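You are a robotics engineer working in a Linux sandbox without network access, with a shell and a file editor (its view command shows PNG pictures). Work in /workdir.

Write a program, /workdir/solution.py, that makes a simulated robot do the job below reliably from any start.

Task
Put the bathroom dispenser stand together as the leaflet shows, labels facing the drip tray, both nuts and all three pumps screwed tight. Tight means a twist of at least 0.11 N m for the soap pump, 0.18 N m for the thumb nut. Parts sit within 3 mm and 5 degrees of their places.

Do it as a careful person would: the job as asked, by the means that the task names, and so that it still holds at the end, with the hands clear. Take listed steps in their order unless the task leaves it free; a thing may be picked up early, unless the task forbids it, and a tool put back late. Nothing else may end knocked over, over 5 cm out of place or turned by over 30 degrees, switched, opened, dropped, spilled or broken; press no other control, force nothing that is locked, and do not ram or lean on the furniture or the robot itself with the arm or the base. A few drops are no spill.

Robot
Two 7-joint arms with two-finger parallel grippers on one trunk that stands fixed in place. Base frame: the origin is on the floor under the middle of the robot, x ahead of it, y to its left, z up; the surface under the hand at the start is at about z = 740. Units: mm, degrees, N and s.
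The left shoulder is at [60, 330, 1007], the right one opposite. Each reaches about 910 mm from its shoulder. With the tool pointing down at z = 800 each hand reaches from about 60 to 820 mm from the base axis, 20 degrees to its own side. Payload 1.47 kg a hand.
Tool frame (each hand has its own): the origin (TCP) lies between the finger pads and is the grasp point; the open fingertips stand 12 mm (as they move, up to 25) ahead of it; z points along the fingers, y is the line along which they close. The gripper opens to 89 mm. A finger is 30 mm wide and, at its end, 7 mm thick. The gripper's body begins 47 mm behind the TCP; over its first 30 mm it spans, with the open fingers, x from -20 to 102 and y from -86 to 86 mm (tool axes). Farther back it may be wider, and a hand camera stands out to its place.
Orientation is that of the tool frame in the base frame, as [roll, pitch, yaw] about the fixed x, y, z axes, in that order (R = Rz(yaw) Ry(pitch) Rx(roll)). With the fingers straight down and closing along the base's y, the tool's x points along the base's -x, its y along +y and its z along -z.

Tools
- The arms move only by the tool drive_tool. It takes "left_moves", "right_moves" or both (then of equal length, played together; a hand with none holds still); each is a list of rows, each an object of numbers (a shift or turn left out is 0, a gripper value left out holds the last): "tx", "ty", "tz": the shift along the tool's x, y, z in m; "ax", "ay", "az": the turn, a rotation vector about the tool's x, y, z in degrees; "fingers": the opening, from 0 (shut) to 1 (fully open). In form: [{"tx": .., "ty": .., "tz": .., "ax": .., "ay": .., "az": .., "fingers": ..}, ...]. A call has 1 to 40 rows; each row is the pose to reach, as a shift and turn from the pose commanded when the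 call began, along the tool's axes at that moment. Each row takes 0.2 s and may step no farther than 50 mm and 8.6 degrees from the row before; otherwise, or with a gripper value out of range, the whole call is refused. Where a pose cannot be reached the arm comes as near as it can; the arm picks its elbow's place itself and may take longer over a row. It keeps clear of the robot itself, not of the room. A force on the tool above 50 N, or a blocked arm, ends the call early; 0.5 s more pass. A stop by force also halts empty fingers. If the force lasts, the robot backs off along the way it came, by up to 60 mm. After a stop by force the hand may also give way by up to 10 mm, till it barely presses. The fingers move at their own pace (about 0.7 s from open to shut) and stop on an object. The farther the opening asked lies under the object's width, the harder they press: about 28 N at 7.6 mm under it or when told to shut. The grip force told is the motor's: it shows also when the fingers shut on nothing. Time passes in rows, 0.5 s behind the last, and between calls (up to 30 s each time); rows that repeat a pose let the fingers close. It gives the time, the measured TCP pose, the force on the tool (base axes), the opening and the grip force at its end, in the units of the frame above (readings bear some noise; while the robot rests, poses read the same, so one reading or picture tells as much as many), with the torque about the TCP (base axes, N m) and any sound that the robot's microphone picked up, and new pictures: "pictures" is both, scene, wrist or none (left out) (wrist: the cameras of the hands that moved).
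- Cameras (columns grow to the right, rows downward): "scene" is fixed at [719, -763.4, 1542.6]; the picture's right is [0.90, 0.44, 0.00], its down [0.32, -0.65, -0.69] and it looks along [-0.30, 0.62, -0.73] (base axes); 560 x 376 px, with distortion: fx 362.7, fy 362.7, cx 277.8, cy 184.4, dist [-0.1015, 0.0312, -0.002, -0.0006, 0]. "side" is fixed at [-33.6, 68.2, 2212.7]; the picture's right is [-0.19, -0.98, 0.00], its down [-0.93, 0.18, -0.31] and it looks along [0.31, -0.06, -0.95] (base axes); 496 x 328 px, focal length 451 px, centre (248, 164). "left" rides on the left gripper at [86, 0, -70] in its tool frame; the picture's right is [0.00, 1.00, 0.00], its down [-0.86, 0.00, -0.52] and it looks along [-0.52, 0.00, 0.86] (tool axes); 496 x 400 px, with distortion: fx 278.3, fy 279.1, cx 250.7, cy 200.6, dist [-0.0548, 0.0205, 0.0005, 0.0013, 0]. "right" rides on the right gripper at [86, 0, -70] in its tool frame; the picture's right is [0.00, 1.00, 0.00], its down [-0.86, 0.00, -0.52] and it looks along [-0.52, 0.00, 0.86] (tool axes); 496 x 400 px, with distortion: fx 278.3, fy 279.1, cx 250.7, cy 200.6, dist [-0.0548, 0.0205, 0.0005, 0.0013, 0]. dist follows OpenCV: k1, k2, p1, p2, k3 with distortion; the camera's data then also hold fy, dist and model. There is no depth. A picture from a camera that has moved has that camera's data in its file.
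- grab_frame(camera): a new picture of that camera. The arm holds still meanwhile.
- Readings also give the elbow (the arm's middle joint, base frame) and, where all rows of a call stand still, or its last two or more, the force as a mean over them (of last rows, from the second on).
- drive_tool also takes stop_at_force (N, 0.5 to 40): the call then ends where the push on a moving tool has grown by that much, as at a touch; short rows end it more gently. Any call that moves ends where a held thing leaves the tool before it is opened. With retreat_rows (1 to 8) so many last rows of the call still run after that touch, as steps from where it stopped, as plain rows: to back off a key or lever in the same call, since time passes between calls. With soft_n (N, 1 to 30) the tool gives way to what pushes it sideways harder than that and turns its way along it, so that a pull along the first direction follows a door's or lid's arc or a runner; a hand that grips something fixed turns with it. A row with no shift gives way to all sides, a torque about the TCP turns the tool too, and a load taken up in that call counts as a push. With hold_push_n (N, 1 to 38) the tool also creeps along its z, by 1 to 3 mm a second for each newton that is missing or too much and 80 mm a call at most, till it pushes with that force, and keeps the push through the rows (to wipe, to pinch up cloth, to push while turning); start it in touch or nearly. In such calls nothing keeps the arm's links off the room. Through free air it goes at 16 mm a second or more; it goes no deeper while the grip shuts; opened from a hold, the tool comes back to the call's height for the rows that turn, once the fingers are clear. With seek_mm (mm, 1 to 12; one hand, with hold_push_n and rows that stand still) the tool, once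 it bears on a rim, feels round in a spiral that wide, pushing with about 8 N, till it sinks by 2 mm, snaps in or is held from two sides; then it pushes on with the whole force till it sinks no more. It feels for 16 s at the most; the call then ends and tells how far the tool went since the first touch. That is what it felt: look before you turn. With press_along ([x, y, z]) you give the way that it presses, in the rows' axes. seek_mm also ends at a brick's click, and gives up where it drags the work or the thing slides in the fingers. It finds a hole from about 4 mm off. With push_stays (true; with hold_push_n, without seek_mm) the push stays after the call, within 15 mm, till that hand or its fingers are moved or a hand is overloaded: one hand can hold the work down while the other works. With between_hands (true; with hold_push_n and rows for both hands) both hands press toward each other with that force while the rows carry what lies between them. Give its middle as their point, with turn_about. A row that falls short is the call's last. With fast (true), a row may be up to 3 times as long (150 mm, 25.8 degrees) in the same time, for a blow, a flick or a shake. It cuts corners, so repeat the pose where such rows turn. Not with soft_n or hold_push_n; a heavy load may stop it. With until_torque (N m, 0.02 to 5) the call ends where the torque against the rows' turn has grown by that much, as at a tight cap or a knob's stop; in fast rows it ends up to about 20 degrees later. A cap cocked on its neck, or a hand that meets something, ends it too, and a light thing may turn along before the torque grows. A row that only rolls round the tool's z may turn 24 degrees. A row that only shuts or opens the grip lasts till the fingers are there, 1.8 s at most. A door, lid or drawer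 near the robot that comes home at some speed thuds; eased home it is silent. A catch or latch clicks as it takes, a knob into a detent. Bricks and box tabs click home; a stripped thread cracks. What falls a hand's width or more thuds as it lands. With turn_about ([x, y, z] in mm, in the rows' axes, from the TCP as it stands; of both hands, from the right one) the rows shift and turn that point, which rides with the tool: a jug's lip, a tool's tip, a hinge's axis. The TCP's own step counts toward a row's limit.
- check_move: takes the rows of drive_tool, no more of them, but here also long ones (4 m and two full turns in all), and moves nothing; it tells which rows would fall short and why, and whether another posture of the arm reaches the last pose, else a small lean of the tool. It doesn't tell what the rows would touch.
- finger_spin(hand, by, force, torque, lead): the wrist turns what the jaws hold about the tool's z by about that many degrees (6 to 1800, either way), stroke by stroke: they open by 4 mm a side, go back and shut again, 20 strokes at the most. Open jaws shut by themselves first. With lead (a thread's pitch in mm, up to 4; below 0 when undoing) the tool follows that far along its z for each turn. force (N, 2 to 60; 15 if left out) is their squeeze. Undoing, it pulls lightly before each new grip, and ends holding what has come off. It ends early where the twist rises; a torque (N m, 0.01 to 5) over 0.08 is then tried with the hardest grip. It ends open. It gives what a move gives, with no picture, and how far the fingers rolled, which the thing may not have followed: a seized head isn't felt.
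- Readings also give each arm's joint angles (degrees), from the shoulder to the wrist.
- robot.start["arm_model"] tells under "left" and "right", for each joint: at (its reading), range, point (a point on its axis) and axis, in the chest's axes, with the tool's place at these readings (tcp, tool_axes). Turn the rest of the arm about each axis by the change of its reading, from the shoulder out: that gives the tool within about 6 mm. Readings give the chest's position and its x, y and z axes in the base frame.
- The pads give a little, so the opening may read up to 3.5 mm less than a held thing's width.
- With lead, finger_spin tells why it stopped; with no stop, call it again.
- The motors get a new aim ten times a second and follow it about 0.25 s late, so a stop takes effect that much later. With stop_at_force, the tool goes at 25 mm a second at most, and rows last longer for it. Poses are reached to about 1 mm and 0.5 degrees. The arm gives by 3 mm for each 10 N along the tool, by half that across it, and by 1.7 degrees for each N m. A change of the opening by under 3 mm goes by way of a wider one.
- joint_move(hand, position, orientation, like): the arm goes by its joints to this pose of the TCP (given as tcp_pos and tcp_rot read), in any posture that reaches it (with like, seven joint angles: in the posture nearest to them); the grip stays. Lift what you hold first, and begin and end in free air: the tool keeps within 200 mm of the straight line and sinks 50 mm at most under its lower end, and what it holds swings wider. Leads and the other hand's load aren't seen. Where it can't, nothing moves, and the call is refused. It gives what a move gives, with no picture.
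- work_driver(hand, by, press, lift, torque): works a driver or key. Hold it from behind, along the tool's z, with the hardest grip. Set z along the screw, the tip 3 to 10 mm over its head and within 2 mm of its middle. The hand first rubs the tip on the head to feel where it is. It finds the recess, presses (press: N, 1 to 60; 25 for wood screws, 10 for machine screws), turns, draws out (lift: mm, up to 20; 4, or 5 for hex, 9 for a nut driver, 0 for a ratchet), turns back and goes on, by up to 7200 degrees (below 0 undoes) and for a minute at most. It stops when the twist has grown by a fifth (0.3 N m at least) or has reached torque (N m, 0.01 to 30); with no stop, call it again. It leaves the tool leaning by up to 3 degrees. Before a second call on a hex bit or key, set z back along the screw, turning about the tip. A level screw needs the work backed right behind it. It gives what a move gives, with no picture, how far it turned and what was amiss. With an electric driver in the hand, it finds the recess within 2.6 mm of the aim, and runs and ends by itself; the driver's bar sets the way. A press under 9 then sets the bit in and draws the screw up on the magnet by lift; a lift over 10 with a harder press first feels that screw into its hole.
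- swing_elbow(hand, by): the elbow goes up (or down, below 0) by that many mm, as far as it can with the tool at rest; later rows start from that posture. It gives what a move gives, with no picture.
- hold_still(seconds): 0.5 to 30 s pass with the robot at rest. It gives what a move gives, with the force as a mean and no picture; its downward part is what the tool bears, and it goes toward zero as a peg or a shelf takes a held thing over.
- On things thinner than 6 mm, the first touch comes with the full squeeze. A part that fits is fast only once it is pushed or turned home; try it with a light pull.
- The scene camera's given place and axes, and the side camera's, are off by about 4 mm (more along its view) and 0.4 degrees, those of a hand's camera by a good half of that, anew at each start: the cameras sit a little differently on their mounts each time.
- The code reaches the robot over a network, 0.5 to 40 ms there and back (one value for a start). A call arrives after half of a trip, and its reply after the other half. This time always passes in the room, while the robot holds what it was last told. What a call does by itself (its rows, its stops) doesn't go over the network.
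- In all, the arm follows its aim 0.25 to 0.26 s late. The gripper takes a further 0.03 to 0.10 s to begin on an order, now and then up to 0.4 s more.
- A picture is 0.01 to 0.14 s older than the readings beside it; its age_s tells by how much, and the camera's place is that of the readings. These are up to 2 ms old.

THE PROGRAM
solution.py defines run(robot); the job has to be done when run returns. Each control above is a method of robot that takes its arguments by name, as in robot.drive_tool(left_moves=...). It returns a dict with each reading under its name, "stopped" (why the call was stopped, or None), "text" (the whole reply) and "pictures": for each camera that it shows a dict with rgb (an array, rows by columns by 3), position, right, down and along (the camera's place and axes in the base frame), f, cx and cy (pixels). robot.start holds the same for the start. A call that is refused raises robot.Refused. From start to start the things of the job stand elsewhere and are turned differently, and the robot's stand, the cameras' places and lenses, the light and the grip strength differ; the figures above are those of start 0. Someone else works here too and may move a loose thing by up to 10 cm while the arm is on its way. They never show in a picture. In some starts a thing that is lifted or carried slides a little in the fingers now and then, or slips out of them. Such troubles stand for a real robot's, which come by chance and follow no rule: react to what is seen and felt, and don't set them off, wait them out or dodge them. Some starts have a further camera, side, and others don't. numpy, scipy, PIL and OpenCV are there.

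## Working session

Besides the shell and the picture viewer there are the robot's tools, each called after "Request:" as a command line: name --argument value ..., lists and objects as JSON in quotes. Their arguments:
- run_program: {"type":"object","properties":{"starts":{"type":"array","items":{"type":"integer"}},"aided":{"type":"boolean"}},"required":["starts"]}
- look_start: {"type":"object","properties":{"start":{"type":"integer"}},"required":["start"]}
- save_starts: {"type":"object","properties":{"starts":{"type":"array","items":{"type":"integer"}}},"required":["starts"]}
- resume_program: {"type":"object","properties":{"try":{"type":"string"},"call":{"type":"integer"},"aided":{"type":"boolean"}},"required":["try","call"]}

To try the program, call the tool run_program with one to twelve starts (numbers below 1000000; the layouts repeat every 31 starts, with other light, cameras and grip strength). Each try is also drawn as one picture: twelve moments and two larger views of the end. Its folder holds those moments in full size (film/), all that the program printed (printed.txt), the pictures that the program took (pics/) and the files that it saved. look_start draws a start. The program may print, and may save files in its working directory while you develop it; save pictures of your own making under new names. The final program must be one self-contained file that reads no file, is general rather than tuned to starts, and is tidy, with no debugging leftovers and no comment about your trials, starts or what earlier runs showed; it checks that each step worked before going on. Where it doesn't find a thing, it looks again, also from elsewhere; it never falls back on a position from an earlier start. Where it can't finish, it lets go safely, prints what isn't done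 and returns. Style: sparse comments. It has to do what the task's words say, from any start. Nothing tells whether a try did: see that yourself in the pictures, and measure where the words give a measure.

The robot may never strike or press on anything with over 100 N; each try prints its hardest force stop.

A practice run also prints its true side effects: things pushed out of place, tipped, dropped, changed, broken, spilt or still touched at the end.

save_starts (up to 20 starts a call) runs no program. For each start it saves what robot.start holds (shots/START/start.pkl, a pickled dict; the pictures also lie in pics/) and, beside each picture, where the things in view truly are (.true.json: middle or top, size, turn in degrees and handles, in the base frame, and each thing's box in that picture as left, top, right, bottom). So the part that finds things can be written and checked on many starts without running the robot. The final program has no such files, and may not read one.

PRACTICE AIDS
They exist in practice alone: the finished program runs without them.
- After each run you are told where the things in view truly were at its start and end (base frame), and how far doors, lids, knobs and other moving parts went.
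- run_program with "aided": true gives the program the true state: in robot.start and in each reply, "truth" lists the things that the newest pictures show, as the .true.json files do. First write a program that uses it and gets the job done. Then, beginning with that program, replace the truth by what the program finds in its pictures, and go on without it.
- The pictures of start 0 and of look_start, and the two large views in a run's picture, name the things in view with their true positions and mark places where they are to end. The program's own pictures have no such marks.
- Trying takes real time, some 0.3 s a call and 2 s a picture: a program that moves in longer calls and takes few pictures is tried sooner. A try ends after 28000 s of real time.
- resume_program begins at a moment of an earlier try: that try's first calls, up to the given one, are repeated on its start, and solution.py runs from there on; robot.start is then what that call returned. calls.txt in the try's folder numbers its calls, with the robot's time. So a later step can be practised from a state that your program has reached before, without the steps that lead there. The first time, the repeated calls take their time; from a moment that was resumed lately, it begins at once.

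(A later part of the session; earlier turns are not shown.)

```bash
cd /workdir; ls runs/004_start0 runs/004_start0/pics; head -40 runs/004_start0/printed.txt; head -20 runs/004_start0/calls.txt
```

```text
runs/004_start0:
calls.txt
film
film.png
pics
printed.txt
snap_000_left.pkl
snap_001_left.pkl
snap_002_left.pkl
snap_003_left.pkl
snap_004_left.pkl
snap_005_left.pkl
snap_006_left.pkl
snap_007_left.pkl
snap_008_left.pkl
snap_009_left.pkl
snap_010_left.pkl
snap_011_left.pkl
snap_012_right.pkl
snap_013_right.pkl
snap_014_right.pkl
snap_015_right.pkl
snap_016_right.pkl
snap_017_right.pkl
snap_018_right.pkl
snap_019_right.pkl
snap_020_right.pkl
solution.py

runs/004_start0/pics:
000_left.json
000_left.png
000_right.json
000_right.png
000_scene.json
000_scene.png
000_side.json
000_side.png
003_left.json
003_left.png
006_left.json
006_left.png
008_left.json
008_left.png
010_left.json
010_left.png
012_left.json
012_left.png
015_left.json
015_left.png
017_left.json
017_left.png
019_left.json
019_left.png
021_left.json
021_left.png
026_left.json
026_left.png
029_left.json
029_left.png
031_left.json
031_left.png
035_right.json
035_right.png
037_right.json
037_right.png
040_right.json
040_right.png
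043_right.json
043_right.png
046_right.json
046_right.png
048_right.json
048_right.png
050_right.json
050_right.png
052_right.json
052_right.png
055_right.json
055_right.png
left go [ 400.  250. 1100.] err [ 0.6 -1.8  1.4] [0. 0. 0.] None [30.4, -25.1, -12.9, 118.4, -5.4, 86.2, -160.9]
time_s: 2.2
left_tcp_pos: [400.6, 248.2, 1101.4]
left_tcp_rot: [-180.0, 0.0, -180.0]
left_ft_force: [0.8, -0.8, -0.9]
left_torque: [-0.01, -0.01, 0.02]
left_grip_width: 88.7
left_gripper_force: 0.0
left_joint angles: [30.4, -25.1, -12.9, 118.4, -5.4, 86.2, -160.9]
left_elbow: [-2.8, 378.0, 1291.7]
right_tcp_pos: [376.2, -269.0, 1071.0]
right_tcp_rot: [180.0, 0.0, -179.9]
right_ft_force: [-0.3, -0.8, 0.4]
right_torque: [-0.02, 0.0, 0.01]
right_grip_width: 89.0
right_gripper_force: 0.1
right_joint angles: [72.6, -46.0, -40.6, 126.3, -27.9, 91.6, -139.1]
right_elbow: [37.9, -515.1, 1238.6]
left joints allow a turn about the tool's z of: [20.0, -360.0]
chest position: [-0.1, 0.0, 1007.0]
chest axes: [[1.0, 0.0, 0.0], [0.0, 1.0, 0.0], [0.0, 0.0, 1.0]]
dict_keys(['stopped', 'text', 'time_s', 'left_tcp_pos', 'left_tcp_rot', 'left_ft_force', 'left_torque', 'left_grip_width', 'left_gripper_force', 'left_joint angles', 'left_elbow', 'right_tcp_pos', 'right_tcp_rot', 'right_ft_force', 'right_torque', 'right_grip_width', 'right_gripper_force', 'right_joint angles', 'right_elbow', "left joints allow a turn about the tool's z of", 'chest position', 'chest axes', 'truth', 'pictures'])
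left go [ 567.1  217.9 1027. ] err [-0.7  2.8 -0.1] [ 0.1  0.2 -0.2] None [27.3, -7.6, -11.6, 122.8, -16.2, 44.0, -146.0]
taken
left go [693.6 392.4 978.1] err [-2.3 -2.8 -2.4] [-0.1 -0.2  0.2] None [-1.1, 15.6, -4.3, 104.6, -0.7, 35.8, -175.3]
left go [709.4 292.3 978.1] err [ 0.8  3.3 -0.3] [0.3 0.  0.2] None [7.0, 19.1, -2.9, 98.9, -7.5, 39.0, -161.5]
left go [725.2 192.2 978.1] err [0.4 0.1 1.8] [ 0.   0.  -0.1] None [14.8, 25.3, -1.1, 89.0, -12.3, 44.1, -150.0]
left go [741.1  92.2 978.1] err [ 0.4  0.7 -0.4] [-0.2 -0.  -0.2] None [22.2, 35.8, 0.1, 72.6, -15.3, 51.8, -141.4]
left go [633.1 381.5 880.6] err [-1.4 -2.   0.3] [-0.3 -0.1 -0.3] None [-4.1, 13.4, -0.8, 125.0, -3.6, 17.8, -173.0]
left go [649.  281.4 880.6] err [-0.4 -0.8  1.6] [0.2 0.1 0.5] None [8.3, 16.3, -3.0, 119.8, -14.7, 21.6, -152.3]
left go [664.8 181.3 880.6] err [ 2.2  0.6 -0.1] [0.2 0.1 0.1] None [20.0, 22.6, -5.0, 110.1, -17.9, 26.8, -140.7]
left go [680.6  81.2 880.6] err [-0.6  2.3 -1.7] [ 0.1  0.2 -0.1] None [27.4, 30.9, -3.6, 96.7, -20.2, 34.2, -131.6]
left go [ 400.  250. 1100.] err [-1.8 -0.9 -0.7] [-0.3 -0.7 -0.2] None [28.9, -43.7, -5.9, 139.1, -18.6, 64.5, -142.3]
left go [ 400.  350. 1100.] err [2.3 2.4 0.9] [ 0.1  0.3 -0.1] None [31.9, -29.4, -26.0, 119.1, -12.5, 88.1, -170.8]
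left go [451.7 298.  916.8] err [-1.1 -1.2 -1.1] [-0.2  0.1  0.4] None [119.9, -13.3, -112.2, 117.2, -8.8, 79.0, -167.0]
left go [358.4 298.  893.5] err [-2.1  0.8 -0.9] [ 0.3 -0.1 -0.3] None [48.4, -53.3, -44.3, 165.4, -49.0, 53.7, -137.8]
left go [415.2  69.  917.3] err [ 0.7 -1.   0.7] [-0.1  0.3  0.4] None [82.5, -8.6, -43.2, 134.0, -15.6, 46.5, -130.2]
left go [ 400.  350. 1100.] err [ 1.7 -0.4 -0.5] [-0.2 -0.2 -0.1] None [64.4, -43.4, -43.6, 118.2, -28.3, 95.1, -153.3]
right go [ 590.1 -117.   958.1] err [ 1.3 -1.3  2.2] [ 0.1 -0.3 -0.3] None [174.8, -67.6, -98.8, 40.3, -51.2, 121.6, -137.6]
right go [ 476.6 -143.8  973.9] err [-1.3 -0.8 -1.1] [-0.2  0.1  0.3] None [121.0, -63.0, -68.6, 122.6, -63.2, 86.6, -126.9]
1 2.2 s drive_tool
2 4.4 s drive_tool
3 4.4 s grab_frame
4 6.7 s drive_tool
5 6.7 s grab_frame
6 7.8 s drive_tool
7 7.8 s grab_frame
8 9.8 s drive_tool
9 9.8 s grab_frame
10 11.6 s drive_tool
11 11.6 s grab_frame
12 13.8 s drive_tool
13 13.8 s grab_frame
14 15.0 s drive_tool
15 15.0 s grab_frame
16 16.3 s drive_tool
17 16.3 s grab_frame
18 17.4 s drive_tool
19 17.4 s grab_frame
20 19.8 s drive_tool
```

View /workdir/runs/004_start0/film.png

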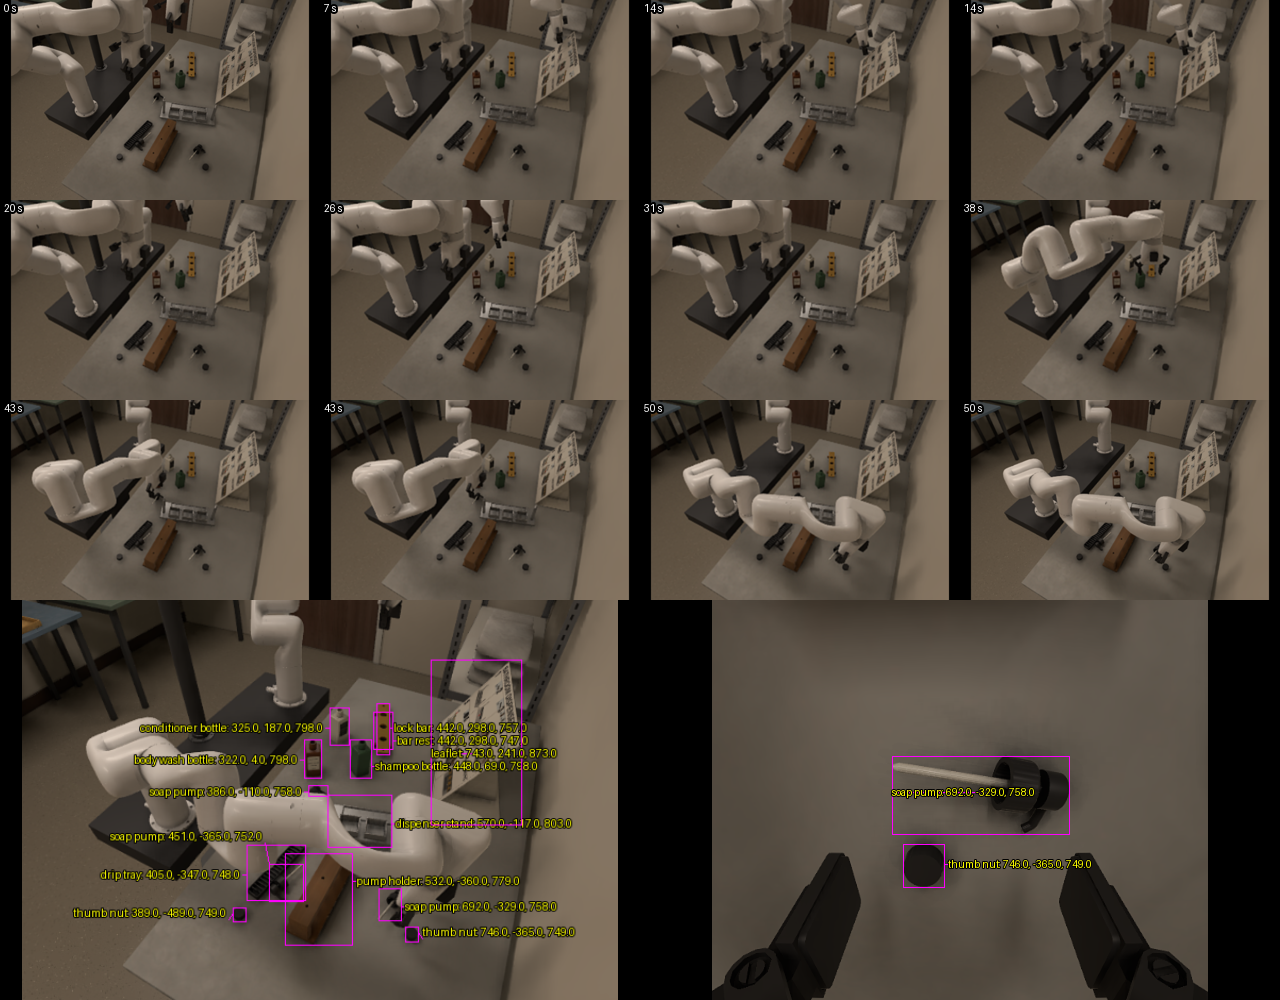

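```bash
cd /workdir; cat > tools/snaps.py <<'E'
import pickle,numpy as np,cv2,sys,glob
# usage: snaps.py dir out cols scale rot i j k...
d,out,cols,sc,rot=sys.argv[1],sys.argv[2],int(sys.argv[3]),float(sys.argv[4]),int(sys.argv[5])
ims=[]
for i in sys.argv[6:]:
    P,_=pickle.load(open(glob.glob(f'{d}/snap_{int(i):03d}_*.pkl')[0],'rb'))
    im=cv2.cvtColor(P['rgb'],cv2.COLOR_RGB2BGR)
    im=np.clip((im/255.)**0.7*255*1.1,0,255).astype(np.uint8)
    if rot: im=im[::-1,::-1]
    im=cv2.resize(im,None,fx=sc,fy=sc,interpolation=cv2.INTER_CUBIC)
    cv2.putText(im,str(i),(5,20),0,0.7,(0,255,255),2); ims.append(im)
H=max(i.shape[0] for i in ims);W=max(i.shape[1] for i in ims)
ims=[np.pad(i,((0,H-i.shape[0]),(0,W-i.shape[1]),(0,0))) for i in ims]
while len(ims)%cols: ims.append(ims[0]*0)
cv2.imwrite(out,np.vstack([np.hstack(ims[i:i+cols]) for i in range(0,len(ims),cols)]))
E
python3 tools/snaps.py runs/004_start0 view/a.png 1 2.5 1 0; python3 tools/snaps.py runs/004_start0 view/b.png 2 1.8 1 1 2 3 4;  python3 tools/snaps.py runs/004_start0 view/c.png 2 1.8 1 5 6 7 8
```

```text
(no output)
```

View /workdir/view/a.png

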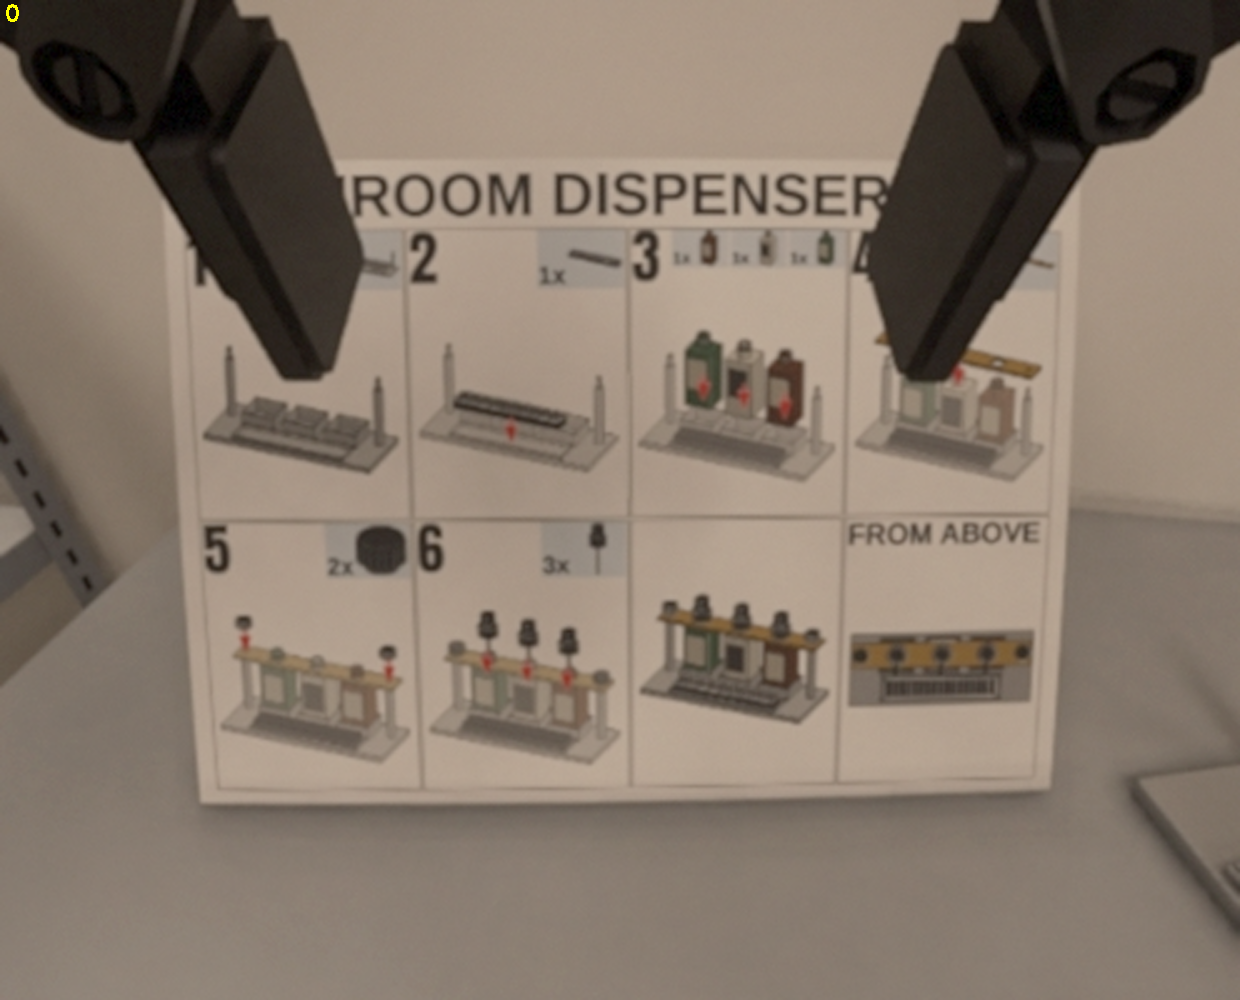

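View /workdir/view/b.png

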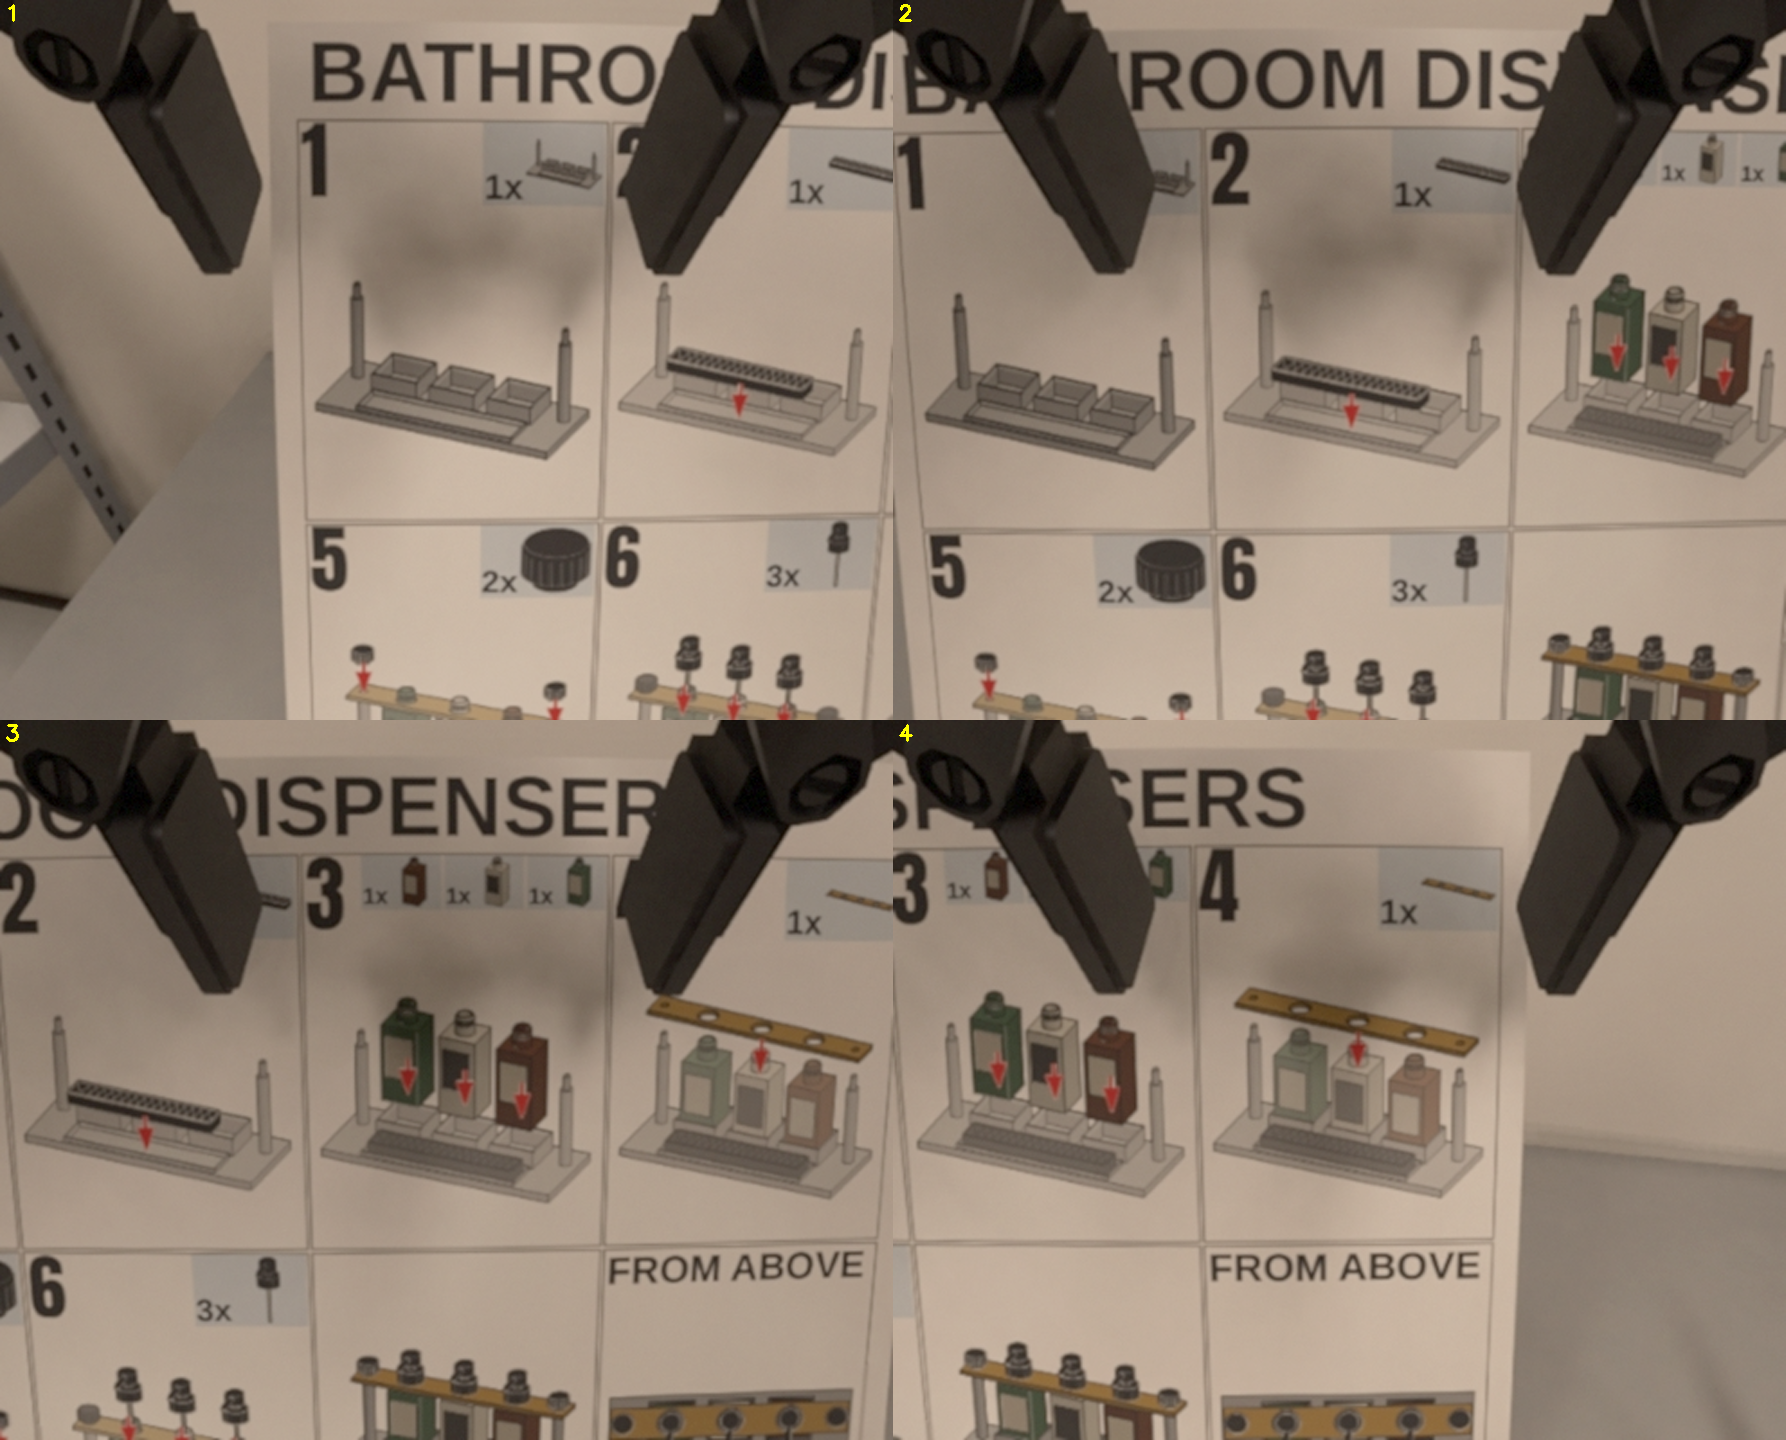

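View /workdir/view/c.png

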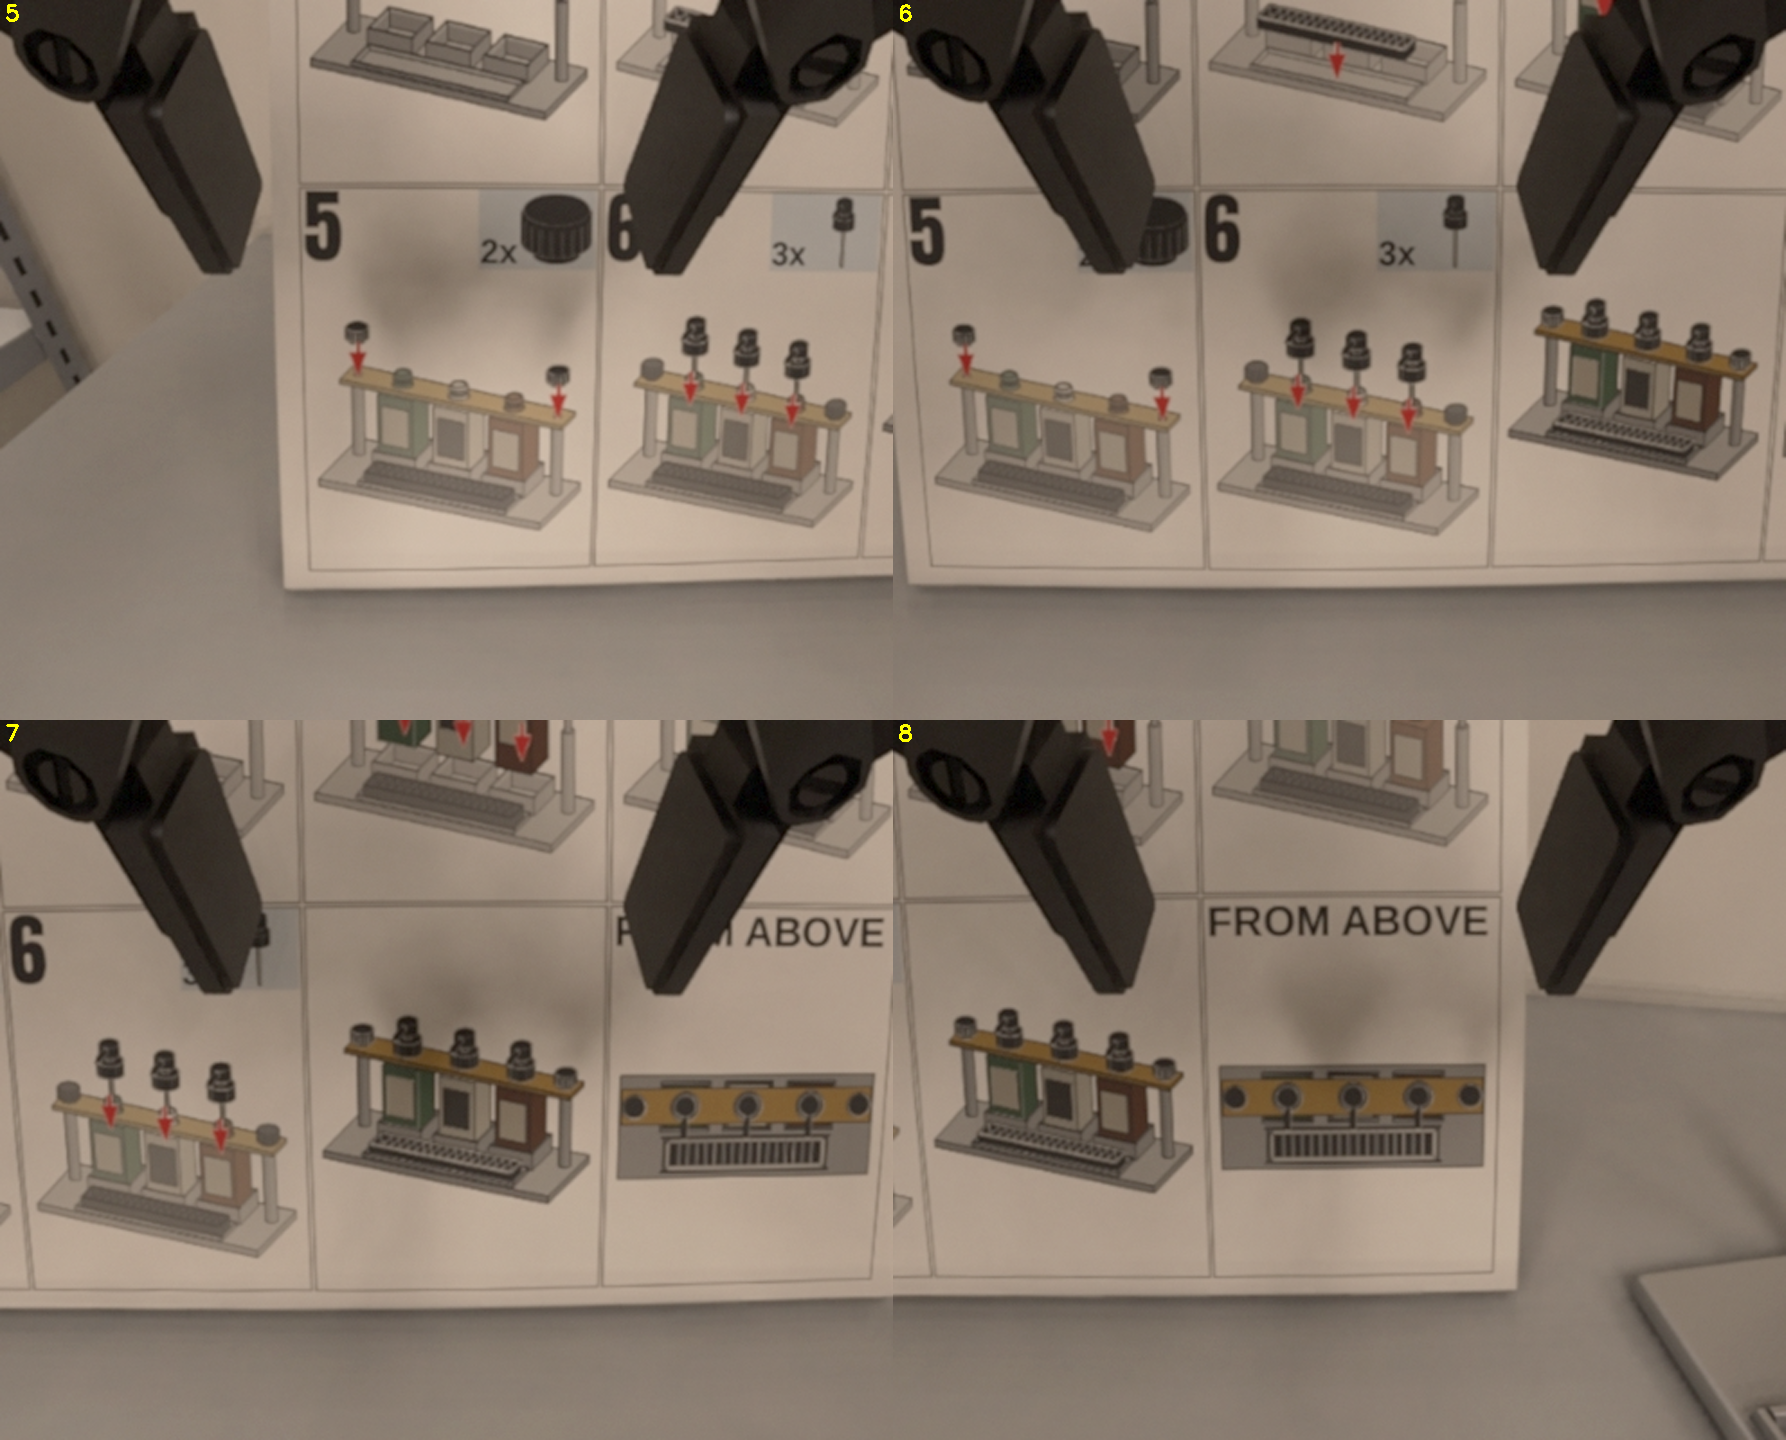

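```bash
cd /workdir; python3 tools/snaps.py runs/004_start0 view/a.png 2 1.8 1 9 10 11 12; python3 tools/snaps.py runs/004_start0 view/b.png 2 1.8 1 13 14 15 16;  python3 tools/snaps.py runs/004_start0 view/c.png 2 1.8 1 17 18 19 20
```

```text
(no output)
```

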